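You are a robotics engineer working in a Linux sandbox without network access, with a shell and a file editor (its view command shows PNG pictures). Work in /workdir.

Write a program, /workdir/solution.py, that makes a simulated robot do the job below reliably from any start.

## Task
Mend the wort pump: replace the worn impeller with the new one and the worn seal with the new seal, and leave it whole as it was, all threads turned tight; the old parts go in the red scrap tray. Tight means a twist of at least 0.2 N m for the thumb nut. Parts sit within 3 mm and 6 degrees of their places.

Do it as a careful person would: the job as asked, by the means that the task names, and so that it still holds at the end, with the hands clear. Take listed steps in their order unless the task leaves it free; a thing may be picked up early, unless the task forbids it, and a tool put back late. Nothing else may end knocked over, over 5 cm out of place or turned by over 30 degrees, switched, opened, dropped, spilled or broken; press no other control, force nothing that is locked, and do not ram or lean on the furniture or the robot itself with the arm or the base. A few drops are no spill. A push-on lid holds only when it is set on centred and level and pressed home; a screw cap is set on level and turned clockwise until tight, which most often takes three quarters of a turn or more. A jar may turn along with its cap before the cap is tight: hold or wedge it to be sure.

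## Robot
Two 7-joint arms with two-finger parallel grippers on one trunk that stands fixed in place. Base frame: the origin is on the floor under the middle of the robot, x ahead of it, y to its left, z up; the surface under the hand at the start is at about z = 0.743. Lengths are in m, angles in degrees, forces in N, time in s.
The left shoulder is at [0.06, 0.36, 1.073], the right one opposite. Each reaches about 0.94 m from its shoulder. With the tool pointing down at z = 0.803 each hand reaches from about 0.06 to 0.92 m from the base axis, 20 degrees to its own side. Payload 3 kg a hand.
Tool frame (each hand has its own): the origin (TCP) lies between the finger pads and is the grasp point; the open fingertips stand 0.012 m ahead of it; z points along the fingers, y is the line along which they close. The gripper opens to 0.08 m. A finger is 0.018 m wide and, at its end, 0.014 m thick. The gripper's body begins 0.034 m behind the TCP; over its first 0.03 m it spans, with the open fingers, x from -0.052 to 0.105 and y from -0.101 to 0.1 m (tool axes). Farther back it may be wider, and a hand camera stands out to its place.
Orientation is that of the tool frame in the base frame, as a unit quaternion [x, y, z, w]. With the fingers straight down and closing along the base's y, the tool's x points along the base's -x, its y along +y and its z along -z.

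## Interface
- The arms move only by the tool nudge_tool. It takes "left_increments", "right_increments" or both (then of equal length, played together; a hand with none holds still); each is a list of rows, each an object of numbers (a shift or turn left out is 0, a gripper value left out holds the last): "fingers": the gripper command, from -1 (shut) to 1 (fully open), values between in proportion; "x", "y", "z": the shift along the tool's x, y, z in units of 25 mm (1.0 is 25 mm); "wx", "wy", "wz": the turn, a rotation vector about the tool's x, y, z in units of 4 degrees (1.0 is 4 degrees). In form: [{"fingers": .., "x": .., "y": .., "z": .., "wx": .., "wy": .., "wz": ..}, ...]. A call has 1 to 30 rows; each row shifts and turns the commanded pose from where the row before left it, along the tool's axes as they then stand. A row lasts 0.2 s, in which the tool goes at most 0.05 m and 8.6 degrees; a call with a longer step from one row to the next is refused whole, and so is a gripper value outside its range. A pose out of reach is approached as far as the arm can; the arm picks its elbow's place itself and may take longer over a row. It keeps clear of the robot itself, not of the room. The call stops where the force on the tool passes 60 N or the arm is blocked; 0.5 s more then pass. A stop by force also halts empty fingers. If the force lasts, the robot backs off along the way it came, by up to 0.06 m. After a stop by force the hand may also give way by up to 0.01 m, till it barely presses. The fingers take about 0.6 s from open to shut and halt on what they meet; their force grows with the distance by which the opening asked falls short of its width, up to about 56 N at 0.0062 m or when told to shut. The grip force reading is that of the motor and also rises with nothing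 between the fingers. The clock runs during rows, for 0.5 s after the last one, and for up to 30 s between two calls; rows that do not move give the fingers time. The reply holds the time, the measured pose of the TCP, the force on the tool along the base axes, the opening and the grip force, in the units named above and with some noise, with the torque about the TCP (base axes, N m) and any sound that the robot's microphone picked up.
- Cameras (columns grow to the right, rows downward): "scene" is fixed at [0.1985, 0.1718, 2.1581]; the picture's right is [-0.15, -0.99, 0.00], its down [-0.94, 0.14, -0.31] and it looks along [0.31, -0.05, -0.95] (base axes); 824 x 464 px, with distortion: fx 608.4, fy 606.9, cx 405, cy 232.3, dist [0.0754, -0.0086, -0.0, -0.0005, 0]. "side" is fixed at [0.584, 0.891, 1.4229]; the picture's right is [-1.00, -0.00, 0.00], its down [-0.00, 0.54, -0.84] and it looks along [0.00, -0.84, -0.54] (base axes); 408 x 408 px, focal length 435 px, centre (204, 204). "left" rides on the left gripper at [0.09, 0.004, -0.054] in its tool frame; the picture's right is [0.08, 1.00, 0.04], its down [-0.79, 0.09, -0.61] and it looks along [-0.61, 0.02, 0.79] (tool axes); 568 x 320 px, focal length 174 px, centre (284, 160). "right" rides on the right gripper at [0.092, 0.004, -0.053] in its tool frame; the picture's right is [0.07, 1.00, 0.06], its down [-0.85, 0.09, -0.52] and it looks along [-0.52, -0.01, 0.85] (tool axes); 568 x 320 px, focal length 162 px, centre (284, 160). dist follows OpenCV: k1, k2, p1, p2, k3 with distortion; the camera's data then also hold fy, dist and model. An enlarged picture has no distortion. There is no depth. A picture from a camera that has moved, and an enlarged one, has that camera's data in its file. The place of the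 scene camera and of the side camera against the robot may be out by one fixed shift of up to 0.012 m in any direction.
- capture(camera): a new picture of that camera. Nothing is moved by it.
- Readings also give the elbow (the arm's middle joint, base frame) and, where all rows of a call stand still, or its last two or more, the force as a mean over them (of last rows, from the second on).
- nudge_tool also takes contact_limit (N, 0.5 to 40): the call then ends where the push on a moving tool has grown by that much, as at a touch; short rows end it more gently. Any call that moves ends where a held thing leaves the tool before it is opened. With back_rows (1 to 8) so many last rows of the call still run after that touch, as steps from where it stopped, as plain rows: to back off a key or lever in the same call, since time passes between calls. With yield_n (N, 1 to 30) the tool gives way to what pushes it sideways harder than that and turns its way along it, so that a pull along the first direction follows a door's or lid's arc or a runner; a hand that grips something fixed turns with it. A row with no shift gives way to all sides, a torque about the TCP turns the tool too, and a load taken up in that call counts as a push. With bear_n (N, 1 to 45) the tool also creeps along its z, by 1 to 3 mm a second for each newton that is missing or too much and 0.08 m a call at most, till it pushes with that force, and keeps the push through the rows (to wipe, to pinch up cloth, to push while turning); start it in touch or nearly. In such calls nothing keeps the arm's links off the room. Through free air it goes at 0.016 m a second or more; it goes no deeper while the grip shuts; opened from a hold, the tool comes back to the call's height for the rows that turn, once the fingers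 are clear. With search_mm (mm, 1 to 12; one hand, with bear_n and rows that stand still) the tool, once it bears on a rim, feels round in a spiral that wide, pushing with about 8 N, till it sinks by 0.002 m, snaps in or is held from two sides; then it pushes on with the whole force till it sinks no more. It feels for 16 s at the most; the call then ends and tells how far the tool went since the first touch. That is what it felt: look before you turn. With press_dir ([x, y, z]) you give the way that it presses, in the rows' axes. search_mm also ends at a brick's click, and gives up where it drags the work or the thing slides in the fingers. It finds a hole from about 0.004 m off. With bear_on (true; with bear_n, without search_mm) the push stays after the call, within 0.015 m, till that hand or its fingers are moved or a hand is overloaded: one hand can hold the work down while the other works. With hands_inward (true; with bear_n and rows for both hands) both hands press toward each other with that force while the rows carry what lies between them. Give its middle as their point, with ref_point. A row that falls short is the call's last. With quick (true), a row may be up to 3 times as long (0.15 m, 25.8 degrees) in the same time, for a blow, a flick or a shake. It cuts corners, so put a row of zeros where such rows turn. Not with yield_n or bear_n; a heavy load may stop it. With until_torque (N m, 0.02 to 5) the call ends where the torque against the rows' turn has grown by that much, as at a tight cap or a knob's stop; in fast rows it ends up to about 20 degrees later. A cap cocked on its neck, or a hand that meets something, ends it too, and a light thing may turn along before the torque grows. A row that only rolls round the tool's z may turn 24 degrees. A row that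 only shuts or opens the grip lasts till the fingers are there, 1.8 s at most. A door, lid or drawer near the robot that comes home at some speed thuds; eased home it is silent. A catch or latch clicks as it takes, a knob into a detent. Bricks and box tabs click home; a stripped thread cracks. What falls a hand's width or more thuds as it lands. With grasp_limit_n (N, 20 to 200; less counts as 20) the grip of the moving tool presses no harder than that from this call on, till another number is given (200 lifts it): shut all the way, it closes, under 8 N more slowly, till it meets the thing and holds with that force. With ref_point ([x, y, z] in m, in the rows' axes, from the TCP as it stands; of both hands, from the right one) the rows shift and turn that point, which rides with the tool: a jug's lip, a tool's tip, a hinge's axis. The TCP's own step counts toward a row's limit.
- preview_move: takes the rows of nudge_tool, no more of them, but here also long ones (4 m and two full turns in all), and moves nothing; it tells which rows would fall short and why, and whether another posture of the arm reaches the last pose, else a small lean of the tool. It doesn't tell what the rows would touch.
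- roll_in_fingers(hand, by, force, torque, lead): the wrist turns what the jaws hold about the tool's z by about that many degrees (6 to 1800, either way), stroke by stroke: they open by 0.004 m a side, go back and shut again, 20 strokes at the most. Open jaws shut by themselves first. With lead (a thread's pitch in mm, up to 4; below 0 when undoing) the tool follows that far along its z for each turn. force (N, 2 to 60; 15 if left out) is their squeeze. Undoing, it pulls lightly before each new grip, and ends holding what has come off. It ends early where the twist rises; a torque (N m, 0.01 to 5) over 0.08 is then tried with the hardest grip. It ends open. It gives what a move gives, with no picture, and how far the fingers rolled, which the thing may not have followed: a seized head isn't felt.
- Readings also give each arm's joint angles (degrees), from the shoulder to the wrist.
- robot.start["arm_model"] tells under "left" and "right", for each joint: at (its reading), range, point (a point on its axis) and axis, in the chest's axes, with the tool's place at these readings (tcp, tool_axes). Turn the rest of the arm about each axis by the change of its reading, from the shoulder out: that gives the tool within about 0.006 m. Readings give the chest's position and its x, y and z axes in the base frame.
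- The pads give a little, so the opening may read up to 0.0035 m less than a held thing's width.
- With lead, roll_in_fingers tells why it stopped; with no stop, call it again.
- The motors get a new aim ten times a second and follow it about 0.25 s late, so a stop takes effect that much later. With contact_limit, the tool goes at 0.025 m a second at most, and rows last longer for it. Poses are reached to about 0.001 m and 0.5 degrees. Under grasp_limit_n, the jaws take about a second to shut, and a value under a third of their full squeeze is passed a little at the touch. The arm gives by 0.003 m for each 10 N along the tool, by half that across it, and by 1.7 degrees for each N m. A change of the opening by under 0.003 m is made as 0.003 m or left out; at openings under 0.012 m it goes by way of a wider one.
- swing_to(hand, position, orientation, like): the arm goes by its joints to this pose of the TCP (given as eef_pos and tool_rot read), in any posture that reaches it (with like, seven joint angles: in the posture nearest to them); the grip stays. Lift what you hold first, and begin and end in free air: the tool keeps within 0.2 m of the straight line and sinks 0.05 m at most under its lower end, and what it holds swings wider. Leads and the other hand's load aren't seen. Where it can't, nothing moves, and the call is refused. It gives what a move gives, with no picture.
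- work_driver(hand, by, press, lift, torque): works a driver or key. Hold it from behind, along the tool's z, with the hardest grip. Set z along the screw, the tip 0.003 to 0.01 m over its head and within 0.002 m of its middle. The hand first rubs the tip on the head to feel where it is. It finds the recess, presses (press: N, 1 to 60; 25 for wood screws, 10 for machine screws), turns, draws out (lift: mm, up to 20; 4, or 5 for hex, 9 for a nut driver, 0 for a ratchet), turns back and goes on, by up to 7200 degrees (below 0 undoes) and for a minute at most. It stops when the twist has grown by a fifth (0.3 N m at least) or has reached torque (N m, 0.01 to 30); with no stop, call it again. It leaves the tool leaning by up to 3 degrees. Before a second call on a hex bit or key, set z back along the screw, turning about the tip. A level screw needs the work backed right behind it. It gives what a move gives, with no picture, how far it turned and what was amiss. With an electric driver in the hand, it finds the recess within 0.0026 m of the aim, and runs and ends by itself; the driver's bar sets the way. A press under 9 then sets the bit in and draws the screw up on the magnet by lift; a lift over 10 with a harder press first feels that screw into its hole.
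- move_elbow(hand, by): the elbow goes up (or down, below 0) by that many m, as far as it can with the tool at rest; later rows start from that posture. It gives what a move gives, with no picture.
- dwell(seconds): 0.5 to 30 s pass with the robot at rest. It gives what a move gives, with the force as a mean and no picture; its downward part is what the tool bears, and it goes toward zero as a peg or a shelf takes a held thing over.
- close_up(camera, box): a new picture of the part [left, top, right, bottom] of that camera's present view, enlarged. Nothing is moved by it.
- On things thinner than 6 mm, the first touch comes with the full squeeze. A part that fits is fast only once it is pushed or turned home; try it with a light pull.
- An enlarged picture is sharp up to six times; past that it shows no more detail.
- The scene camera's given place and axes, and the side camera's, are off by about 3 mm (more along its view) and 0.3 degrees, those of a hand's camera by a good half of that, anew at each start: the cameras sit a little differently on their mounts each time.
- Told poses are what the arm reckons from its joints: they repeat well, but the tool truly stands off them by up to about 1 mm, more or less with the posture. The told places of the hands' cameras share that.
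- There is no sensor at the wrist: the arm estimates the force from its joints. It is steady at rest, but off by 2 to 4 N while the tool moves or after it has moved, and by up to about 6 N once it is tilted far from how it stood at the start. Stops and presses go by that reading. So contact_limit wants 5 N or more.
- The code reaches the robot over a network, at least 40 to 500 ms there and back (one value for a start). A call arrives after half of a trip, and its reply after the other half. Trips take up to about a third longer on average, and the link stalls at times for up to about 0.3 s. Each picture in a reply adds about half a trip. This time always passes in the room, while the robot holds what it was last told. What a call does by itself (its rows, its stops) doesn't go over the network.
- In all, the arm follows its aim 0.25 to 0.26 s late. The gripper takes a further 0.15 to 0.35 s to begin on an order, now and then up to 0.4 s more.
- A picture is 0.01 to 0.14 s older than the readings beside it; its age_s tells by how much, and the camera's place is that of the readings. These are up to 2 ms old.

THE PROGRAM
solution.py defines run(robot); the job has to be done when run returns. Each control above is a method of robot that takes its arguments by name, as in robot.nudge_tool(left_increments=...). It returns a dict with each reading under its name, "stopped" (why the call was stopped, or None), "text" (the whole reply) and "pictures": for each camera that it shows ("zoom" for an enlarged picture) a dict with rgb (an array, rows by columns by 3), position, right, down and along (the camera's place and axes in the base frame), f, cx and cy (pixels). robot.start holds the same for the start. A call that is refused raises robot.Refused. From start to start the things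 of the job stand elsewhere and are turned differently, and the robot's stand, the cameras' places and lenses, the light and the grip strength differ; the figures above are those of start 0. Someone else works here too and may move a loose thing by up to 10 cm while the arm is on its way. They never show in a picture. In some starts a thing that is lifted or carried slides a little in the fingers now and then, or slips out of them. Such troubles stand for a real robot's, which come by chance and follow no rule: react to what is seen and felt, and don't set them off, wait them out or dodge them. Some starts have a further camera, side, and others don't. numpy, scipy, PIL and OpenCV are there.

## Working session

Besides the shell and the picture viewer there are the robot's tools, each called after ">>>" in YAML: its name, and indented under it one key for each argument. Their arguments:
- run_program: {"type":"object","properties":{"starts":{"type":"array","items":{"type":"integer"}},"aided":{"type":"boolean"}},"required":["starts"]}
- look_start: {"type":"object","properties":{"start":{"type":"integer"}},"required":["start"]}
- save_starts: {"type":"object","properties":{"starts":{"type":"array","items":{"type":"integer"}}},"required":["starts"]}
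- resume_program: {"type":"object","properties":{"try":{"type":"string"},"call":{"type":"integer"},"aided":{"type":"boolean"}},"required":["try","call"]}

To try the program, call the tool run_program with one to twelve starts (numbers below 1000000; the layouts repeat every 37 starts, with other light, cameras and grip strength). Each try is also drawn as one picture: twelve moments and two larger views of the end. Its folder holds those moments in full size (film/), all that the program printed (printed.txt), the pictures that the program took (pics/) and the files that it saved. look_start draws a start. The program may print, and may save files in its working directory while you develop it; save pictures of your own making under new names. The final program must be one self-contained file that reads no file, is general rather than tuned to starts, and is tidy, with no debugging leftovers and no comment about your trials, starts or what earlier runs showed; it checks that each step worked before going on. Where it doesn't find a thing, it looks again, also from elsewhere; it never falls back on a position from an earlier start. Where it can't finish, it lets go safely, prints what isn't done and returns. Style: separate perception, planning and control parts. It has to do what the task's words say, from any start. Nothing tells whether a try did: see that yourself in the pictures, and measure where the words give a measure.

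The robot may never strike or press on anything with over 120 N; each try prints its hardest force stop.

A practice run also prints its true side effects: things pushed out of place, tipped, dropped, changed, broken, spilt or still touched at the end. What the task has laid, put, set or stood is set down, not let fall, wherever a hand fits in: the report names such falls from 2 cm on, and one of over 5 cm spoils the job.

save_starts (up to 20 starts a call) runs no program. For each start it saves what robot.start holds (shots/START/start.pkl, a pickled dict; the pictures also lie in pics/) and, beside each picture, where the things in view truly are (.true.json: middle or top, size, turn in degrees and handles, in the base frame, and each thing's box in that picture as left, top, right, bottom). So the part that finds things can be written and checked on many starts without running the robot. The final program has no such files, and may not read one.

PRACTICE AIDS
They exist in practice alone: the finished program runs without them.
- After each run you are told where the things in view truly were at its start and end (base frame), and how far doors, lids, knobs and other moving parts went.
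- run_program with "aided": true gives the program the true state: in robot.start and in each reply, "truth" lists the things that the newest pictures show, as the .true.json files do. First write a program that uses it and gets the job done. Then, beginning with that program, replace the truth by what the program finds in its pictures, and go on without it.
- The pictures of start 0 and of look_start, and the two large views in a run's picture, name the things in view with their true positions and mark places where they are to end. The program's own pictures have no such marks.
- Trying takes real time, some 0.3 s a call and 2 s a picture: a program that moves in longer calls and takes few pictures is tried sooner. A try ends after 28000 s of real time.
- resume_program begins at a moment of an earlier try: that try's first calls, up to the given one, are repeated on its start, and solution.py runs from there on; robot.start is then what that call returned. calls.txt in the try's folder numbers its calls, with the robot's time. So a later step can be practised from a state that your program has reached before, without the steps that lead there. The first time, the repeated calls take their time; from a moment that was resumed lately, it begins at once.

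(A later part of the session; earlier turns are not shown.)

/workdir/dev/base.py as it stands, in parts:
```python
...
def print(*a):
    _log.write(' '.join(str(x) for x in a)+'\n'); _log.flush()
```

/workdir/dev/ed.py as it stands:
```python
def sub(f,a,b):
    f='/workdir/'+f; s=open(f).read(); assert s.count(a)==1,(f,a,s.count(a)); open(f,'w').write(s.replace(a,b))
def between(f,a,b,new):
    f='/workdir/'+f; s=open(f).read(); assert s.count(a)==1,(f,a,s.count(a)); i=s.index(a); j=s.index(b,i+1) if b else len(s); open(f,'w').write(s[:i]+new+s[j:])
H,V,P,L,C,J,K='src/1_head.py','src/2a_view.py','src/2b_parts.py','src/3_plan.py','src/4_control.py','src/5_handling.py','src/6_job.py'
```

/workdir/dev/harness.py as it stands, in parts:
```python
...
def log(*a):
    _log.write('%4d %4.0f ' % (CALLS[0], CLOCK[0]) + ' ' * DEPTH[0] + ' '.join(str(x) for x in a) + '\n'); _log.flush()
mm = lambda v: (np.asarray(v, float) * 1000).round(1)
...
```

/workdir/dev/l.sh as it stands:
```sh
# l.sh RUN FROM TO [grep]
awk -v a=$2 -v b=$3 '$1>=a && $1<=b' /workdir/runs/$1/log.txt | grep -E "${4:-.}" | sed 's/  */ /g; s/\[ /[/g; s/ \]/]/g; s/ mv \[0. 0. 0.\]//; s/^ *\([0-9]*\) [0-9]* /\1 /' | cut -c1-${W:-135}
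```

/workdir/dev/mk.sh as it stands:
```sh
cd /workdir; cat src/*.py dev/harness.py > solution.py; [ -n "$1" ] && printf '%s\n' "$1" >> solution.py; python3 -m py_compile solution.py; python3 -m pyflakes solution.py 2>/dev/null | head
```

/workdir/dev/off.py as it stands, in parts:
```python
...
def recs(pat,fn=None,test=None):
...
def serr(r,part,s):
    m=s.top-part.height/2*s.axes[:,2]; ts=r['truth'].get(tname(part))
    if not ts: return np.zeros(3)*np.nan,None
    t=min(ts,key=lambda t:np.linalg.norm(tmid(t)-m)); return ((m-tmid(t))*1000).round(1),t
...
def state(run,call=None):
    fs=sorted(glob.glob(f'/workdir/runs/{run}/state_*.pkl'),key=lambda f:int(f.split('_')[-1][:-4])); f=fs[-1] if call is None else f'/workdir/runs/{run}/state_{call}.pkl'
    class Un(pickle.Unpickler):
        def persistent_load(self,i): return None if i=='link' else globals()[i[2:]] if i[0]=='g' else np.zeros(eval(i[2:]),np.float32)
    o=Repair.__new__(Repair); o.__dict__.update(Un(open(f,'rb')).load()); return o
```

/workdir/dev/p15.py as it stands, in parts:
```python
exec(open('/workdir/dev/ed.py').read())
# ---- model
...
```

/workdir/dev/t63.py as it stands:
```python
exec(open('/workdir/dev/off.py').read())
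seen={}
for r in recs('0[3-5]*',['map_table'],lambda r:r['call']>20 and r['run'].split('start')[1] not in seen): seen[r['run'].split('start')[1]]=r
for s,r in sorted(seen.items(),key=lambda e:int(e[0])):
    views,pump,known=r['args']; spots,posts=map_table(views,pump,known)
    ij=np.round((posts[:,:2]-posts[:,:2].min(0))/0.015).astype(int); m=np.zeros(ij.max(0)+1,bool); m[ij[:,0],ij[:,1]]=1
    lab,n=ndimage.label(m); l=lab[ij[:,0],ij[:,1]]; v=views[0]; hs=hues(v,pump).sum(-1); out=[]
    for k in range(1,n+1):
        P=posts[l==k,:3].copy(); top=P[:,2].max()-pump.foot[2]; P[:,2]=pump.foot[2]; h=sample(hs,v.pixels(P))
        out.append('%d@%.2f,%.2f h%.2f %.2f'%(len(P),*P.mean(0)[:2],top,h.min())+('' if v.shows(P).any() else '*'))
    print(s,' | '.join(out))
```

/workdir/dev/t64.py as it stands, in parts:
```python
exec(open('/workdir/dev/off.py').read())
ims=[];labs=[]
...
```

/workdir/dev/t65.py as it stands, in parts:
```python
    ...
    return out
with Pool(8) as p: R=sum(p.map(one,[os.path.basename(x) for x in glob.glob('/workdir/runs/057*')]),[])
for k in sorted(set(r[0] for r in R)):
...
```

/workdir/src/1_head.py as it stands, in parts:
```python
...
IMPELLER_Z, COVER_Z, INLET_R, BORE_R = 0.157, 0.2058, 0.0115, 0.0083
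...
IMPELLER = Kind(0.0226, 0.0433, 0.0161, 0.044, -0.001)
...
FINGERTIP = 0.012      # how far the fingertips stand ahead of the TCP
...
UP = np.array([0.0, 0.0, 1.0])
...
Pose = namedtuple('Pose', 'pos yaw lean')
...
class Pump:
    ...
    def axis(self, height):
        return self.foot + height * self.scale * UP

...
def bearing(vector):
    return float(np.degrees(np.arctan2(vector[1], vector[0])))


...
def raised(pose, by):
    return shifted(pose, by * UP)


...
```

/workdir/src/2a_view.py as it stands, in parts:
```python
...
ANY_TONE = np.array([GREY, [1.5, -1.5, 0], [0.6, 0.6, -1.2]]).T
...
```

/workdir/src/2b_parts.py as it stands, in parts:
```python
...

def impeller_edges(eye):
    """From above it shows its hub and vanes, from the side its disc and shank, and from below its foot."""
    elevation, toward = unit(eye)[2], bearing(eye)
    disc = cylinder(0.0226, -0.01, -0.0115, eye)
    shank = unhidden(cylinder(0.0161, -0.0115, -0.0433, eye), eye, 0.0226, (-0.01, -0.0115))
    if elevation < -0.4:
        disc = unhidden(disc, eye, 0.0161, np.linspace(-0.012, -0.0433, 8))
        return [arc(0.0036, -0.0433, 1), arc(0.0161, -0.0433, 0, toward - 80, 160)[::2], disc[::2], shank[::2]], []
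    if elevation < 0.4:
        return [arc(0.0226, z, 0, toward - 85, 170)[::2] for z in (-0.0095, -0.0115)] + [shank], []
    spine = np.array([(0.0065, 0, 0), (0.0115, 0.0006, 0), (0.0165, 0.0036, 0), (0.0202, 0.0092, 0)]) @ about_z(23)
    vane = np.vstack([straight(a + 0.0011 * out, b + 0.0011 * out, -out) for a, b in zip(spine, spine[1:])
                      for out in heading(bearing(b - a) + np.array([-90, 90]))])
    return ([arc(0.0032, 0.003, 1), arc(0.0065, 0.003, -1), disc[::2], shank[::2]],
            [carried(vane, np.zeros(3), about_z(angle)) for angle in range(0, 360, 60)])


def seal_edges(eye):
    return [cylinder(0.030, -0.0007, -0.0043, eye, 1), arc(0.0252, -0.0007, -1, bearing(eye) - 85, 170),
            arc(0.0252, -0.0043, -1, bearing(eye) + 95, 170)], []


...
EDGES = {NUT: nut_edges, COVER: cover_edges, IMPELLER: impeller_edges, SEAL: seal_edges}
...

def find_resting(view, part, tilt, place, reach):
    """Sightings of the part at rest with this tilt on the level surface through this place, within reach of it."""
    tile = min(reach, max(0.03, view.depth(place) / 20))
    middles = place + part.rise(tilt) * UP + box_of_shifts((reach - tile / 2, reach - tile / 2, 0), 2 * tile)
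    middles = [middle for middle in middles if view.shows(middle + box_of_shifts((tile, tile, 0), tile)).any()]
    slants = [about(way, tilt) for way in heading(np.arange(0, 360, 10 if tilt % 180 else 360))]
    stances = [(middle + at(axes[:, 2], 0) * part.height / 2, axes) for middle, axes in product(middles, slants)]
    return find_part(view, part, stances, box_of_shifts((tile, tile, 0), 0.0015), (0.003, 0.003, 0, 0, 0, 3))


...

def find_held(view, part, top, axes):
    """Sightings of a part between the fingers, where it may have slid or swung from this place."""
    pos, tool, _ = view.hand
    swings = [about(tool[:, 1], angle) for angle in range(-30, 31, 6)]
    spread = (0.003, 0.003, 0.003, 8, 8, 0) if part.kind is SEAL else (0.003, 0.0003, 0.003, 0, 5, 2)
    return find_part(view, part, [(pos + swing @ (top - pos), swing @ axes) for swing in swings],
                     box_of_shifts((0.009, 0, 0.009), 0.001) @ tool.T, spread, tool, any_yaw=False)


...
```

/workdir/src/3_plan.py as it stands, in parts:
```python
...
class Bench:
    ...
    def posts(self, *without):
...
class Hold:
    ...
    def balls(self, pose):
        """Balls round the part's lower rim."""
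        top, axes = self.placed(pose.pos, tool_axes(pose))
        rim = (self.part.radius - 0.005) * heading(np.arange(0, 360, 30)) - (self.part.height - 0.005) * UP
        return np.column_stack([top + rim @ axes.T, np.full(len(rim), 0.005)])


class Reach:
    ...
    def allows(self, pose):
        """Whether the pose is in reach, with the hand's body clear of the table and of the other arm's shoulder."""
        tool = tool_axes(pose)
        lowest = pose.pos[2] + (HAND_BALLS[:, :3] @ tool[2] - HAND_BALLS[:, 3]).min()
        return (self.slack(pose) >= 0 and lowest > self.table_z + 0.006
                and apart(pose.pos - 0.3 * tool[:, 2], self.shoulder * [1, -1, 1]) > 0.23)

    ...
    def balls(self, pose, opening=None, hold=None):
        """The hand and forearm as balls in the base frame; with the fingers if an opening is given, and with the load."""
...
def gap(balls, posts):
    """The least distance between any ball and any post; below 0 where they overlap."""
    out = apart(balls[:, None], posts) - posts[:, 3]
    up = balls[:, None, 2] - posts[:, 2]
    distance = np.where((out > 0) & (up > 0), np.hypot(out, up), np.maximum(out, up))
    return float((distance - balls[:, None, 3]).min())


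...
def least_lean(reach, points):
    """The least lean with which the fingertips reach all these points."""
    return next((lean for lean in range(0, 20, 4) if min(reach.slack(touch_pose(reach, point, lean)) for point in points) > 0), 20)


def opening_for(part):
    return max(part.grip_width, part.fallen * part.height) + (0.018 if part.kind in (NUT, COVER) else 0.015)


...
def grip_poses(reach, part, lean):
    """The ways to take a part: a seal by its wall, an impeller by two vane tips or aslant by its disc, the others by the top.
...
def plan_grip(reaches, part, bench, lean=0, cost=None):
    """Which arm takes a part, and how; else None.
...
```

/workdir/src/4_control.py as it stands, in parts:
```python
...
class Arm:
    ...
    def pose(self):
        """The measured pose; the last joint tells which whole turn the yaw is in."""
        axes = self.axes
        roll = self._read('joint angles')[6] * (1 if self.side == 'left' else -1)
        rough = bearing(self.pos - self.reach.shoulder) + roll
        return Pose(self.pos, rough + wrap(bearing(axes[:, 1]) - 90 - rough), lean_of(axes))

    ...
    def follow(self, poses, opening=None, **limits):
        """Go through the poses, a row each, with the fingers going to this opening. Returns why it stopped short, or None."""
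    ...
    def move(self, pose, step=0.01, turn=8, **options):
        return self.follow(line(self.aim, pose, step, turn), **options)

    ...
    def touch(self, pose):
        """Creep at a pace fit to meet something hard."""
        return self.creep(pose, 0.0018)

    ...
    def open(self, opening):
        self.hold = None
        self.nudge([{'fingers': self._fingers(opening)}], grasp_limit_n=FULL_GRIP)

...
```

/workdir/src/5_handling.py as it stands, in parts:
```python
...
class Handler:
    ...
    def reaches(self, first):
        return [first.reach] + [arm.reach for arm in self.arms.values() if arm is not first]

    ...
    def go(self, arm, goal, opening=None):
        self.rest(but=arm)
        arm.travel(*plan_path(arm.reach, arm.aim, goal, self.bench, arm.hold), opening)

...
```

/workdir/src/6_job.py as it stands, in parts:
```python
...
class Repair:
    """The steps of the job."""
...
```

View /workdir/view/a.png

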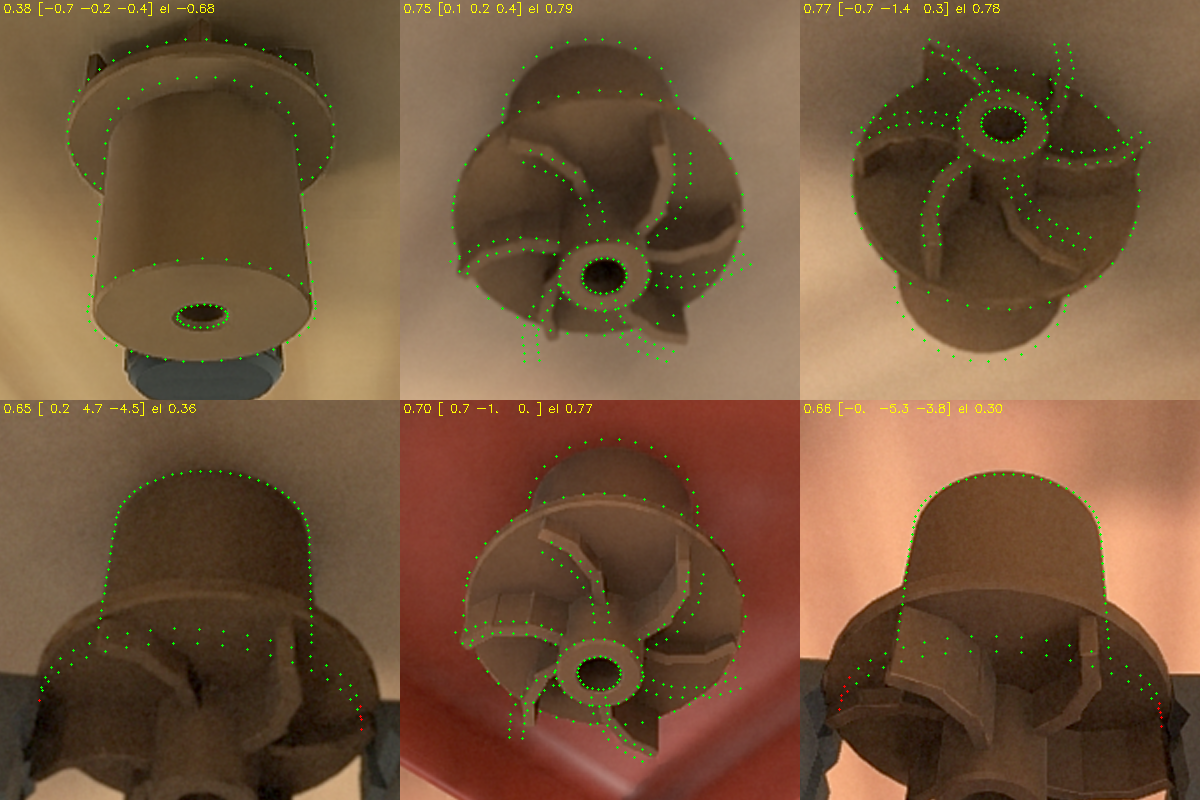

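```bash
cd /workdir && cat > dev/t66.py <<'E'
exec(open('/workdir/dev/off.py').read())
from multiprocessing import Pool
src=open('/workdir/src/2b_parts.py').read(); code=src[src.index('def impeller_edges'):src.index('def seal_edges')]
R=[]
for run in sorted(glob.glob('/workdir/runs/057*')):
    n={}
    def ok(r):
        if 'impeller' not in (r['name'] or '') or r['call']>700 or not r['out'] or r['name'] not in r['fresh'] and r['fn']=='find_held': return False
        t=r['truth'].get(r['name'],[None])[0]; v=r['args'][0][1]; p=r['args'][1][1]
        if not t or r['fn']=='find_resting' and (p['fitted'] or r['args'][4]>0.03 and (v['cam']!='scene' or t['tilt']<20) or np.abs(np.array(t['centre'])-r['args'][3])[:2].max()>r['args'][4] or abs(t['tilt']-r['args'][2])>20): return False
        r['key']=k=(r['fn'][5:],r['name'][:4],'scene' if v['cam']=='scene' else '','fit' if p['fitted'] else '',int(round(t['tilt']/80))); n[k]=n.get(k,0)+1
        return n[k]<=3
    R+=list(recs(os.path.basename(run),['find_resting','find_held'],ok))
def one(var):
    exec(code.replace('0.0433',var[0]).replace('elevation < 0.4','elevation < '+var[1]),globals()); EDGES[IMPELLER]=impeller_edges
    out=[]
    for r in R:
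        s=globals()[r['fn']](*r['args'])[0]; out.append((s.support,np.linalg.norm(serr(r,r['args'][1],s)[0])))
    return np.array(out)
vs=[('0.0402','0.4'),('0.0412','0.4'),('0.0402','0.15'),('0.0412','0.15')]
with Pool(2) as p: O=p.map(one,vs)
for k in sorted(set(r['key'] for r in R)):
    m=np.array([r['key']==k for r in R]); print(k,m.sum(),' | '.join('%.2f %.2f e%.1f %.1f'%(o[m,0].mean(),o[m,0].min(),o[m,1].mean(),o[m,1].max()) for o in O))
E
time python3 dev/t66.py
```

```text
('held', 'new ', '', '', 0) 8 0.68 0.58 e2.3 3.5 | 0.68 0.59 e1.8 3.1 | 0.68 0.58 e2.3 3.5 | 0.68 0.59 e1.7 3.1
('held', 'worn', '', '', 0) 11 0.62 0.51 e8.0 9.8 | 0.62 0.52 e7.2 10.7 | 0.53 0.38 e4.0 9.6 | 0.52 0.37 e3.8 9.1
('held', 'worn', '', '', 1) 1 0.99 0.99 e1.5 1.5 | 0.99 0.99 e1.5 1.5 | 0.99 0.99 e1.5 1.5 | 0.99 0.99 e1.5 1.5
('held', 'worn', '', 'fit', 0) 9 0.65 0.41 e10.3 13.8 | 0.65 0.41 e10.3 13.8 | 0.44 0.34 e9.6 16.2 | 0.44 0.34 e9.6 16.2
('resting', 'new ', '', '', 0) 4 0.91 0.88 e1.3 2.8 | 0.91 0.90 e1.3 2.8 | 0.91 0.88 e1.3 2.8 | 0.91 0.90 e1.3 2.8
('resting', 'worn', '', '', 0) 11 0.89 0.84 e1.1 3.2 | 0.89 0.80 e1.1 3.2 | 0.89 0.84 e1.1 3.2 | 0.89 0.80 e1.1 3.2
('resting', 'worn', '', '', 1) 1 0.87 0.87 e1.6 1.6 | 0.84 0.84 e1.7 1.7 | 0.87 0.87 e1.6 1.6 | 0.84 0.84 e1.7 1.7
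('resting', 'worn', '', '', 2) 1 0.48 0.48 e3.3 3.3 | 0.62 0.62 e3.8 3.8 | 0.48 0.48 e3.3 3.3 | 0.62 0.62 e3.8 3.8
('resting', 'worn', 'scene', '', 1) 1 0.81 0.81 e1.5 1.5 | 0.96 0.96 e1.4 1.4 | 0.55 0.55 e8.2 8.2 | 0.57 0.57 e8.7 8.7
('resting', 'worn', 'scene', '', 2) 3 0.87 0.86 e1.1 1.2 | 0.85 0.85 e1.1 1.1 | 0.87 0.86 e1.1 1.2 | 0.85 0.85 e1.1 1.1
real	0m50.235s
user	1m31.047s
sys	0m6.307s
```

```bash
cd /workdir && cat > dev/p16.py <<'E'
exec(open('/workdir/dev/ed.py').read())
s=open(P).read(); i,j=s.index('def impeller_edges'),s.index('def seal_edges')
open(P,'w').write(s[:i]+s[i:j].replace('0.0433','0.0412').replace('if elevation < 0.4:','if elevation < 0.4 and np.linalg.norm(eye) > 0.13:').replace('From above it shows its hub and vanes, from the side its disc and shank, and from below its foot.','From above or near by it shows its hub and vanes, from the side its disc and shank, and from below its foot.')+s[j:])
E
python3 dev/p16.py; cat > dev/x1.py <<'E'
UNTIL = 'take nut 1 off'
def remove_nut(self, name):
    h, arm, pump = self.hands, self.fitter, self.pump
    for n in ('new impeller', 'new seal'):
        g = plan_grip(h.reaches(arm), self.parts[n], self.bench); log('GRIP', n, g and (g.reach.side, round(g.pose.yaw), g.pose.lean, round(1000 * gap(g.reach.balls(g.pose, opening_for(self.parts[n])), self.bench.posts(self.parts[n])))))
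    if least_lean(arm.reach, [pump.axis(COVER_Z)]): return
    rng = np.random.default_rng(int(pump.foot[0] * 1e6))
    for kind, z, opening in (('ring12', COVER_Z, 0.012), ('ring0', COVER_Z, 0.0), ('drum', COVER_Z - 0.0357, 0.030)):
        spikes = []; zs = []
        for i in range(22):
            p = pump.axis(z) + FINGERTIP * UP + [*rng.normal(0, 0.0006, 2), 0]
            home = Pose(p, bearing(p - arm.reach.shoulder) + rng.uniform(-60, 60), 0.0)
            if i == 0: h.go(arm, Pose(pump.axis(COVER_Z) + 0.04 * UP, home.yaw, 0.0), opening)
            arm.move(raised(home, 0.003))
            arm.touch(raised(home, -0.002))
            s = arm.follow([raised(home, -d) for d in np.linspace(0.002, 0.008, 20)]); zs.append(arm.pos[2] - home.pos[2])
            if s: spikes.append(s[60:85])
            arm.move(raised(home, 0.003))
        log('SPIKES', kind, spikes, mm([min(zs), max(zs)]))
        arm.move(Pose(pump.axis(COVER_Z) + 0.04 * UP, home.yaw, 0.0))
Repair.remove_nut = remove_nut
E
sh dev/mk.sh "$(cat dev/x1.py)"
```

```text
(no output)
```

>>> run_program:
  starts: [26,28,29,30,32,33,34,35,36,27,31,14]
  aided: true

```text
start 26: the program ran to its end; ended at 669 s after 311 calls; force stops 0; side effects: none; picture: runs/058_start26/film.png
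truly, at the start (base frame, m): new impeller middle [0.509, 0.178, 0.755], turned -89.0 degrees; new seal middle [0.75, 0.316, 0.751], turned 2.0 degrees; pump cover middle [0.633, 0.108, 0.905], turned -89.0 degrees; thumb nut middle [0.679, 0.092, 0.901], turned 72.0 degrees; thumb nut middle [0.632, 0.165, 0.901], turned -89.0 degrees; thumb nut middle [0.586, 0.092, 0.902], turned -129.0 degrees; worn seal middle [0.633, 0.114, 0.869], turned -89.0 degrees; scrap tray top [0.661, -0.274, 0.737], turned -68.0 degrees
truly, at the end (base frame, m): new impeller middle [0.509, 0.178, 0.755], turned -89.0 degrees; new seal middle [0.75, 0.316, 0.751], turned 2.0 degrees; pump cover middle [0.633, 0.108, 0.905], turned -89.0 degrees; thumb nut middle [0.679, 0.092, 0.901], turned 72.0 degrees; thumb nut middle [0.632, 0.165, 0.901], turned -89.0 degrees; thumb nut middle [0.586, 0.092, 0.902], turned -129.0 degrees; worn seal middle [0.633, 0.114, 0.869], turned -90.0 degrees; scrap tray top [0.661, -0.274, 0.737], turned -68.0 degrees; seal rest middle [0.748, 0.315, 0.741], turned -82.0 degrees; leaflet middle [0.927, -0.014, 0.874], turned -83.0 degrees
The pump is mended.

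start 28: the program ran to its end; ended at 793 s after 313 calls; force stops 0; side effects: none; picture: runs/058_start28/film.png
truly, at the start (base frame, m): new impeller middle [0.717, 0.428, 0.767], turned 172.0 degrees; new seal middle [0.678, 0.295, 0.765], turned -23.0 degrees; pump cover middle [0.699, 0.113, 0.915], turned -100.0 degrees; thumb nut middle [0.741, 0.089, 0.91], turned -100.0 degrees; thumb nut middle [0.709, 0.168, 0.911], turned -131.0 degrees; thumb nut middle [0.651, 0.106, 0.911], turned 36.0 degrees; scrap tray top [0.603, -0.133, 0.75], turned -148.0 degrees; red scrap tray middle [0.603, -0.133, 0.761], turned -148.0 degrees
truly, at the end (base frame, m): new impeller middle [0.717, 0.428, 0.767], turned 172.0 degrees; new seal middle [0.678, 0.295, 0.765], turned -23.0 degrees; pump cover middle [0.699, 0.112, 0.915], turned -100.0 degrees; thumb nut middle [0.741, 0.089, 0.91], turned -100.0 degrees; thumb nut middle [0.709, 0.168, 0.911], turned -131.0 degrees; thumb nut middle [0.651, 0.106, 0.911], turned 36.0 degrees; worn impeller middle [0.7, 0.118, 0.878], turned -100.0 degrees; worn seal middle [0.7, 0.118, 0.879], turned -100.0 degrees; scrap tray top [0.603, -0.133, 0.75], turned -148.0 degrees; seal rest middle [0.678, 0.295, 0.754], turned -115.0 degrees; leaflet middle [0.973, 0.077, 0.882], turned -87.0 degrees; red scrap tray middle [0.603, -0.133, 0.761], turned -148.0 degrees
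The pump is mended.

start 29: the program ran to its end; ended at 675 s after 305 calls; force stops 0; side effects: none; picture: runs/058_start29/film.png
truly, at the start (base frame, m): new impeller middle [0.559, 0.17, 0.751], turned -44.0 degrees; new seal middle [0.675, 0.328, 0.749], turned 150.0 degrees; pump cover middle [0.696, 0.195, 0.896], turned -88.0 degrees; thumb nut middle [0.742, 0.181, 0.892], turned 0.0 degrees; thumb nut middle [0.695, 0.25, 0.893], turned 89.0 degrees; thumb nut middle [0.652, 0.178, 0.891], turned -88.0 degrees; scrap tray top [0.747, -0.164, 0.734], turned -139.0 degrees; seal rest middle [0.671, 0.323, 0.738], turned -114.0 degrees
truly, at the end (base frame, m): new impeller middle [0.559, 0.17, 0.751], turned -44.0 degrees; new seal middle [0.675, 0.328, 0.749], turned 150.0 degrees; pump cover middle [0.697, 0.195, 0.896], turned -88.0 degrees; thumb nut middle [0.742, 0.181, 0.892], turned 0.0 degrees; thumb nut middle [0.695, 0.25, 0.893], turned 89.0 degrees; thumb nut middle [0.652, 0.178, 0.891], turned -88.0 degrees; worn impeller middle [0.696, 0.2, 0.86], turned -88.0 degrees; worn seal middle [0.696, 0.2, 0.861], turned -88.0 degrees; scrap tray top [0.747, -0.164, 0.734], turned -139.0 degrees; seal rest middle [0.671, 0.323, 0.738], turned -114.0 degrees; leaflet middle [1.073, 0.1, 0.854], turned -86.0 degrees; red scrap tray middle [0.747, -0.164, 0.745], turned -139.0 degrees
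The pump is mended.

start 30: the program ran to its end; ended at 634 s after 309 calls; force stops 0; side effects: none; picture: runs/058_start30/film.png
truly, at the start (base frame, m): new impeller middle [0.796, 0.492, 0.766], turned -165.0 degrees; new seal middle [0.655, 0.624, 0.764], turned -3.0 degrees; pump cover middle [0.679, 0.337, 0.906], turned -80.0 degrees; thumb nut middle [0.724, 0.33, 0.901], turned -80.0 degrees; thumb nut middle [0.67, 0.389, 0.901], turned -80.0 degrees; thumb nut middle [0.638, 0.315, 0.901], turned -80.0 degrees; scrap tray top [0.782, -0.033, 0.749], turned -95.0 degrees
truly, at the end (base frame, m): new impeller middle [0.796, 0.492, 0.766], turned -165.0 degrees; new seal middle [0.655, 0.624, 0.764], turned -3.0 degrees; pump cover middle [0.679, 0.337, 0.906], turned -80.0 degrees; thumb nut middle [0.724, 0.33, 0.901], turned -80.0 degrees; thumb nut middle [0.67, 0.389, 0.901], turned -80.0 degrees; thumb nut middle [0.638, 0.315, 0.901], turned -80.0 degrees; worn impeller middle [0.678, 0.342, 0.871], turned -80.0 degrees; worn seal middle [0.678, 0.342, 0.872], turned -80.0 degrees; scrap tray top [0.782, -0.033, 0.749], turned -95.0 degrees; seal rest middle [0.651, 0.623, 0.754], turned -99.0 degrees; leaflet middle [1.055, 0.282, 0.881], turned -79.0 degrees
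The pump is mended.

start 32: the program ran to its end; ended at 631 s after 305 calls; force stops 0; side effects: none; picture: runs/058_start32/film.png
truly, at the start (base frame, m): new impeller middle [0.723, 0.05, 0.764], turned 66.0 degrees; new seal middle [0.784, 0.312, 0.761], turned -51.0 degrees; pump cover middle [0.677, 0.206, 0.919], turned -85.0 degrees; thumb nut middle [0.726, 0.194, 0.915], turned -122.0 degrees; thumb nut middle [0.672, 0.265, 0.916], turned -69.0 degrees; thumb nut middle [0.631, 0.185, 0.916], turned -123.0 degrees; worn seal middle [0.677, 0.212, 0.882], turned -85.0 degrees; scrap tray top [0.739, -0.14, 0.746], turned -79.0 degrees; red scrap tray middle [0.739, -0.14, 0.756], turned -79.0 degrees
truly, at the end (base frame, m): new impeller middle [0.723, 0.05, 0.764], turned 66.0 degrees; new seal middle [0.784, 0.312, 0.761], turned -51.0 degrees; pump cover middle [0.678, 0.206, 0.919], turned -85.0 degrees; thumb nut middle [0.726, 0.194, 0.915], turned -122.0 degrees; thumb nut middle [0.672, 0.265, 0.916], turned -69.0 degrees; thumb nut middle [0.631, 0.185, 0.916], turned -123.0 degrees; worn impeller middle [0.677, 0.212, 0.881], turned -85.0 degrees; worn seal middle [0.677, 0.212, 0.882], turned -85.0 degrees; scrap tray top [0.739, -0.14, 0.746], turned -79.0 degrees; seal rest middle [0.78, 0.311, 0.75], turned -122.0 degrees; leaflet middle [0.986, 0.098, 0.873], turned -83.0 degrees; red scrap tray middle [0.739, -0.14, 0.756], turned -79.0 degrees
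The pump is mended.

start 33: the program ran to its end; ended at 650 s after 309 calls; force stops 0; side effects: none; picture: runs/058_start33/film.png
truly, at the start (base frame, m): new impeller middle [0.589, 0.115, 0.758], turned -103.0 degrees; new seal middle [0.617, 0.283, 0.754], turned -157.0 degrees; pump cover middle [0.692, 0.076, 0.912], turned -78.0 degrees; thumb nut middle [0.742, 0.069, 0.908], turned -78.0 degrees; thumb nut middle [0.68, 0.133, 0.909], turned -166.0 degrees; thumb nut middle [0.648, 0.05, 0.909], turned -74.0 degrees; worn impeller middle [0.69, 0.081, 0.875], turned -78.0 degrees; scrap tray top [0.712, -0.213, 0.741], turned -29.0 degrees; seal rest middle [0.619, 0.285, 0.744], turned -60.0 degrees
truly, at the end (base frame, m): new impeller middle [0.589, 0.115, 0.758], turned -103.0 degrees; new seal middle [0.617, 0.283, 0.754], turned -157.0 degrees; pump cover middle [0.692, 0.075, 0.912], turned -78.0 degrees; thumb nut middle [0.742, 0.069, 0.908], turned -78.0 degrees; thumb nut middle [0.68, 0.133, 0.909], turned -166.0 degrees; thumb nut middle [0.648, 0.05, 0.909], turned -74.0 degrees; worn seal middle [0.691, 0.081, 0.876], turned -78.0 degrees; scrap tray top [0.712, -0.213, 0.741], turned -29.0 degrees; seal rest middle [0.619, 0.285, 0.744], turned -60.0 degrees; red scrap tray middle [0.712, -0.213, 0.752], turned -29.0 degrees; leaflet middle [1.023, -0.055, 0.869], turned -68.0 degrees
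The pump is mended.

start 34: the program ran to its end; ended at 616 s after 309 calls; force stops 0; side effects: none; picture: runs/058_start34/film.png
truly, at the start (base frame, m): new impeller middle [0.811, 0.353, 0.767], turned -27.0 degrees; new seal middle [0.666, 0.497, 0.764], turned -161.0 degrees; pump cover middle [0.709, 0.255, 0.913], turned -76.0 degrees; thumb nut middle [0.757, 0.25, 0.909], turned 99.0 degrees; thumb nut middle [0.696, 0.308, 0.908], turned -76.0 degrees; thumb nut middle [0.669, 0.229, 0.909], turned 20.0 degrees; scrap tray top [0.747, -0.138, 0.75], turned -37.0 degrees
truly, at the end (base frame, m): new impeller middle [0.811, 0.353, 0.767], turned -27.0 degrees; new seal middle [0.666, 0.497, 0.764], turned -161.0 degrees; pump cover middle [0.71, 0.254, 0.913], turned -76.0 degrees; thumb nut middle [0.757, 0.25, 0.909], turned 99.0 degrees; thumb nut middle [0.696, 0.308, 0.908], turned -76.0 degrees; thumb nut middle [0.669, 0.229, 0.909], turned 20.0 degrees; worn seal middle [0.708, 0.26, 0.878], turned -76.0 degrees; scrap tray top [0.747, -0.138, 0.75], turned -37.0 degrees; seal rest middle [0.664, 0.495, 0.754], turned -93.0 degrees; leaflet middle [1.064, 0.129, 0.877], turned -64.0 degrees
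The pump is mended.

start 35: the program ran to its end; ended at 612 s after 306 calls; force stops 0; side effects: none; picture: runs/058_start35/film.png
truly, at the start (base frame, m): new impeller middle [0.639, 0.376, 0.755], turned -79.0 degrees; new seal middle [0.616, 0.493, 0.752], turned -143.0 degrees; pump cover middle [0.693, 0.252, 0.916], turned -77.0 degrees; thumb nut middle [0.745, 0.246, 0.913], turned -111.0 degrees; thumb nut middle [0.68, 0.311, 0.911], turned -77.0 degrees; thumb nut middle [0.648, 0.224, 0.911], turned 78.0 degrees; scrap tray top [0.73, -0.018, 0.736], turned -76.0 degrees
truly, at the end (base frame, m): new impeller middle [0.639, 0.376, 0.755], turned -79.0 degrees; new seal middle [0.616, 0.493, 0.752], turned -143.0 degrees; pump cover middle [0.694, 0.251, 0.916], turned -77.0 degrees; thumb nut middle [0.745, 0.246, 0.913], turned -111.0 degrees; thumb nut middle [0.68, 0.311, 0.911], turned -77.0 degrees; thumb nut middle [0.648, 0.224, 0.911], turned 78.0 degrees; worn seal middle [0.692, 0.258, 0.877], turned -78.0 degrees; scrap tray top [0.73, -0.018, 0.736], turned -76.0 degrees; seal rest middle [0.619, 0.497, 0.741], turned -54.0 degrees; red scrap tray middle [0.73, -0.018, 0.748], turned -76.0 degrees; leaflet middle [1.038, 0.234, 0.864], turned -70.0 degrees
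The pump is mended.

start 36: the program ran to its end; ended at 704 s after 325 calls; force stops 0; side effects: none; picture: runs/058_start36/film.png
truly, at the start (base frame, m): new impeller middle [0.577, 0.106, 0.761], turned -85.0 degrees; new seal middle [0.832, 0.177, 0.759], turned -22.0 degrees; pump cover middle [0.691, 0.013, 0.908], turned -100.0 degrees; thumb nut middle [0.733, -0.01, 0.904], turned -100.0 degrees; thumb nut middle [0.7, 0.068, 0.905], turned 25.0 degrees; thumb nut middle [0.643, 0.006, 0.904], turned -100.0 degrees; worn seal middle [0.692, 0.019, 0.873], turned -100.0 degrees; scrap tray top [0.559, -0.249, 0.744], turned -114.0 degrees
truly, at the end (base frame, m): new impeller middle [0.577, 0.106, 0.761], turned -85.0 degrees; new seal middle [0.832, 0.177, 0.759], turned -22.0 degrees; pump cover middle [0.691, 0.013, 0.908], turned -100.0 degrees; thumb nut middle [0.733, -0.01, 0.904], turned -100.0 degrees; thumb nut middle [0.7, 0.068, 0.905], turned 25.0 degrees; thumb nut middle [0.643, 0.006, 0.904], turned -100.0 degrees; worn seal middle [0.692, 0.019, 0.873], turned -100.0 degrees; scrap tray top [0.559, -0.249, 0.744], turned -114.0 degrees; seal rest middle [0.835, 0.176, 0.748], turned -113.0 degrees; leaflet middle [1.011, -0.108, 0.865], turned -113.0 degrees; red scrap tray middle [0.559, -0.249, 0.754], turned -114.0 degrees
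The pump is mended.

start 27: the program ran to its end; ended at 760 s after 309 calls; force stops 0; side effects: none; picture: runs/058_start27/film.png
truly, at the start (base frame, m): new impeller middle [0.858, -0.042, 0.759], turned 128.0 degrees; new seal middle [0.666, 0.319, 0.757], turned 26.0 degrees; pump cover middle [0.684, 0.067, 0.912], turned -79.0 degrees; thumb nut middle [0.733, 0.06, 0.908], turned 144.0 degrees; thumb nut middle [0.673, 0.124, 0.909], turned 48.0 degrees; thumb nut middle [0.64, 0.042, 0.909], turned -81.0 degrees; worn seal middle [0.683, 0.073, 0.876], turned -79.0 degrees; scrap tray top [0.782, -0.257, 0.741], turned -28.0 degrees
truly, at the end (base frame, m): new impeller middle [0.858, -0.042, 0.759], turned 128.0 degrees; new seal middle [0.666, 0.319, 0.757], turned 26.0 degrees; pump cover middle [0.684, 0.066, 0.912], turned -79.0 degrees; thumb nut middle [0.733, 0.06, 0.908], turned 144.0 degrees; thumb nut middle [0.673, 0.124, 0.909], turned 48.0 degrees; thumb nut middle [0.64, 0.042, 0.909], turned -81.0 degrees; worn impeller middle [0.683, 0.073, 0.875], turned -79.0 degrees; worn seal middle [0.683, 0.073, 0.876], turned -79.0 degrees; scrap tray top [0.782, -0.257, 0.741], turned -28.0 degrees; seal rest middle [0.663, 0.316, 0.745], turned -54.0 degrees; leaflet middle [1.001, 0.052, 0.86], turned -78.0 degrees; red scrap tray middle [0.782, -0.257, 0.751], turned -28.0 degrees
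The pump is mended.

start 31: the program ran to its end; ended at 712 s after 308 calls; force stops 0; side effects: none; picture: runs/058_start31/film.png
truly, at the start (base frame, m): new impeller middle [0.924, 0.325, 0.753], turned -160.0 degrees; new seal middle [0.626, 0.314, 0.749], turned 28.0 degrees; pump cover middle [0.665, 0.146, 0.903], turned -79.0 degrees; thumb nut middle [0.713, 0.139, 0.899], turned 116.0 degrees; thumb nut middle [0.654, 0.202, 0.9], turned 43.0 degrees; thumb nut middle [0.622, 0.122, 0.9], turned 127.0 degrees; scrap tray top [0.649, -0.157, 0.735], turned -107.0 degrees; seal rest middle [0.63, 0.314, 0.739], turned -79.0 degrees
truly, at the end (base frame, m): new impeller middle [0.924, 0.325, 0.753], turned -160.0 degrees; new seal middle [0.626, 0.314, 0.749], turned 28.0 degrees; pump cover middle [0.666, 0.146, 0.903], turned -79.0 degrees; thumb nut middle [0.713, 0.139, 0.899], turned 116.0 degrees; thumb nut middle [0.654, 0.202, 0.9], turned 43.0 degrees; thumb nut middle [0.622, 0.122, 0.9], turned 127.0 degrees; worn impeller middle [0.664, 0.152, 0.866], turned -79.0 degrees; worn seal middle [0.664, 0.152, 0.867], turned -79.0 degrees; scrap tray top [0.649, -0.157, 0.735], turned -107.0 degrees; seal rest middle [0.63, 0.314, 0.739], turned -79.0 degrees; red scrap tray middle [0.649, -0.157, 0.745], turned -107.0 degrees; leaflet middle [1.049, 0.046, 0.861], turned -74.0 degrees
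The pump is mended.

start 14: the program ran to its end; ended at 732 s after 315 calls; force stops 0; side effects: none; picture: runs/058_start14/film.png
truly, at the start (base frame, m): new impeller middle [0.707, 0.132, 0.764], turned 2.0 degrees; new seal middle [0.818, 0.147, 0.76], turned 149.0 degrees; pump cover middle [0.697, -0.056, 0.916], turned -102.0 degrees; thumb nut middle [0.74, -0.081, 0.911], turned -102.0 degrees; thumb nut middle [0.709, 0.001, 0.911], turned -102.0 degrees; thumb nut middle [0.648, -0.062, 0.911], turned -102.0 degrees; worn seal middle [0.698, -0.05, 0.88], turned -102.0 degrees; scrap tray top [0.568, -0.418, 0.746], turned -67.0 degrees
truly, at the end (base frame, m): new impeller middle [0.707, 0.132, 0.764], turned 2.0 degrees; new seal middle [0.818, 0.147, 0.76], turned 149.0 degrees; pump cover middle [0.697, -0.056, 0.916], turned -101.0 degrees; thumb nut middle [0.74, -0.081, 0.911], turned -102.0 degrees; thumb nut middle [0.709, 0.001, 0.911], turned -102.0 degrees; thumb nut middle [0.648, -0.062, 0.911], turned -102.0 degrees; worn seal middle [0.698, -0.05, 0.88], turned -101.0 degrees; scrap tray top [0.568, -0.418, 0.746], turned -67.0 degrees; seal rest middle [0.818, 0.148, 0.75], turned -119.0 degrees; leaflet middle [0.945, -0.343, 0.881], turned -94.0 degrees
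The pump is mended.
```

```bash
cd /workdir; for r in runs/058*; do echo $(basename $r) $(grep -hE "GRIP|TROUBLE" $r/log.txt | cut -c11- | sed 's/GRIP new//'); done; sed -i "s/'0\[3-5\]\*'/'058*'/; s/r\['call'\]>20/r['call']>22/" dev/t63.py; python3 dev/t63.py | sed 's/ -\?[01]\.[0-9][0-9]\*\? *|/ |/g; s/ -\?[01]\.[0-9][0-9]\*\?$//'; W=150 sh dev/l.sh 058_start36 0 60 accept
```

```text
058_start14 impeller ('left', -65, 0, 37) seal ('left', -60, 0, 9)
058_start26 impeller ('left', -36, 0, 11) seal ('left', -45, 0, 9)
058_start27 impeller ('right', 196, -52, 4) seal ('left', -45, 0, 9)
058_start28 impeller ('left', -16, 0, 50) seal ('left', -45, 0, 9)
058_start29 impeller ('left', 9, 0, 16) seal ('left', -45, 0, 8)
058_start30 impeller ('left', -52, 0, 23) seal ('left', -15, 0, 8)
058_start31 impeller ('left', -32, 32, 42) seal ('left', -45, 0, 9)
058_start32 impeller ('right', 59, 0, 21) seal ('left', 0, 0, 9)
058_start33 impeller ('left', -35, 20, 8) seal ('left', -45, 0, 9)
058_start34 impeller ('left', -155, 0, 13) seal ('left', -30, 0, 8)
058_start35 impeller None seal ('left', -30, 0, 10)
058_start36 impeller None seal ('left', -60, 0, 9)
14 4@0.82,0.18 h0.06 | 545@0.97,-0.36 h0.29 | 4@0.85,0.15 h0.05 | 90@1.08,0.23 h0.17
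26 4@0.78,0.33 h0.05 | 540@0.96,-0.03 h0.29 | 90@0.98,0.48 h0.21
27 4@0.87,-0.03 h0.07 | 422@1.02,0.06 h0.28 | 115@1.03,0.48 h0.28
28 15@0.28,-0.05 h0.20 | 24@0.69,0.29 h0.07 | 6@0.73,0.43 h0.07 | 531@1.00,0.07 h0.29 | 125@1.08,0.44 h0.29
29 180@1.05,0.60 h0.29 | 317@1.07,0.10 h0.29
30 31@0.66,0.63 h0.07 | 10@0.81,0.50 h0.07 | 127@0.95,0.76 h0.21 | 389@1.05,0.29 h0.28
31 2@0.66,0.34 h0.05 | 364@1.04,0.06 h0.28 | 108@1.00,0.57 h0.28 | 4@0.93,0.33 h0.07
32 501@1.02,0.11 h0.28 | 100@1.01,0.61 h0.28
33 21@0.62,0.29 h0.06 | 437@1.03,-0.04 h0.28 | 132@0.97,0.52 h0.28
34 16@0.67,0.51 h0.07 | 164@0.96,0.69 h0.28 | 375@1.05,0.16 h0.28
35 19@0.62,0.50 h0.07 | 144@0.91,0.74 h0.29 | 398@1.04,0.24 h0.29
36 4@0.22,-0.47 h0.09 | 4@0.57,0.10 h0.07 | 29@0.84,0.18 h0.09 | 395@1.02,-0.12 h0.29 | 126@1.08,0.41 h0.29
42 accept True new impeller [1.14 -0.398 0.76] tilt 77/0 ERR [562.9 -503.7 -1.] dy -3.6 mv [451.3 -395.9 -129.] search 0.52
50 accept False new seal [0.691 0.019 0.874] tilt 0/0 ERR [-140.6 -158.3 114.8] search 0.00
54 accept True new seal [0.836 0.18 0.751] tilt 0/0 ERR [4.1 3. -8.5] mv [144.7 161.3 -123.3] search 0.77
```

```bash
cd /workdir && cat > dev/t60.py <<'E'
exec(open('/workdir/dev/off.py').read())
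for run,side in (('058_start35','left'),('058_start27','right')):
  r=state(run); b=r.bench; p=r.parts['new impeller']; posts=b.posts(p); a=r.hands.arms[side]; print(run,p.top,p.tilt)
  for lean in (0,20,32,-32,-42):
    best=[(gap(a.reach.balls(q,opening_for(p)),posts),q) for q in grip_poses(a.reach,p,lean) if a.reach.allows(q)]
    if not best: continue
    q=max(best,key=lambda e:e[0])[1]; B=a.reach.balls(q,opening_for(p))
    i=np.argmin([gap(B[i:i+1],posts) for i in range(len(B))]); j=np.argmin([gap(B[i:i+1],posts[j:j+1]) for j in range(len(posts))])
    print(lean,round(q.yaw),round(gap(B,posts)*1000),i,((B[i,:3]-p.top)*1000).round(),((posts[j,:3]-p.top)*1000).round(),posts[j,3])
for r in recs('058*',['find_changes']):
    a,b,z=r['args']; c=b.tones-a.tones; c=np.linalg.norm((c-np.median(c,axis=(0,1)))@ANY_TONE,axis=-1); print(r['id'],len(r['out']),np.percentile(c,[50,90,99]).round(3),r['out'][:3,:2].round(2).tolist())
E
python3 dev/t60.py | awk '!s[substr($1,1,6)]++ || $1 !~ /058s/'
```

```text
058_start35 [1.1575 0.5109 0.7588] 77.49999999999999
058_start27 [ 0.858  -0.0427  0.7812] 0.0
32 46 -7 19 [-76. -77.   1.] [-82. -96. -11.] 0.004
-32 211 -12 67 [-194.   -5.  126.] [-175.  115.  128.] 0.07413508260447041
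-42 211 -3 67 [-213.  -10.   94.] [-175.  115.  128.] 0.07413508260447041
058s14/33 0 [0.009 0.021 0.053] []
058s26/31 1 [0.02  0.052 0.118] [[1.16, 0.01]]
058s27/31 0 [0.009 0.02  0.06 ] []
058s28/31 0 [0.009 0.019 0.044] []
058s29/31 0 [0.015 0.032 0.077] []
058s30/31 0 [0.013 0.029 0.076] []
058s31/31 0 [0.013 0.036 0.096] []
058s32/31 0 [0.006 0.012 0.035] []
058s33/31 0 [0.011 0.033 0.083] []
058s34/31 0 [0.011 0.025 0.076] []
058s35/31 1 [0.022 0.052 0.115] [[1.16, 0.49]]
058s36/33 9 [0.023 0.048 0.11 ] [[1.13, -0.54], [1.12, -0.63], [1.12, -0.68]]
```

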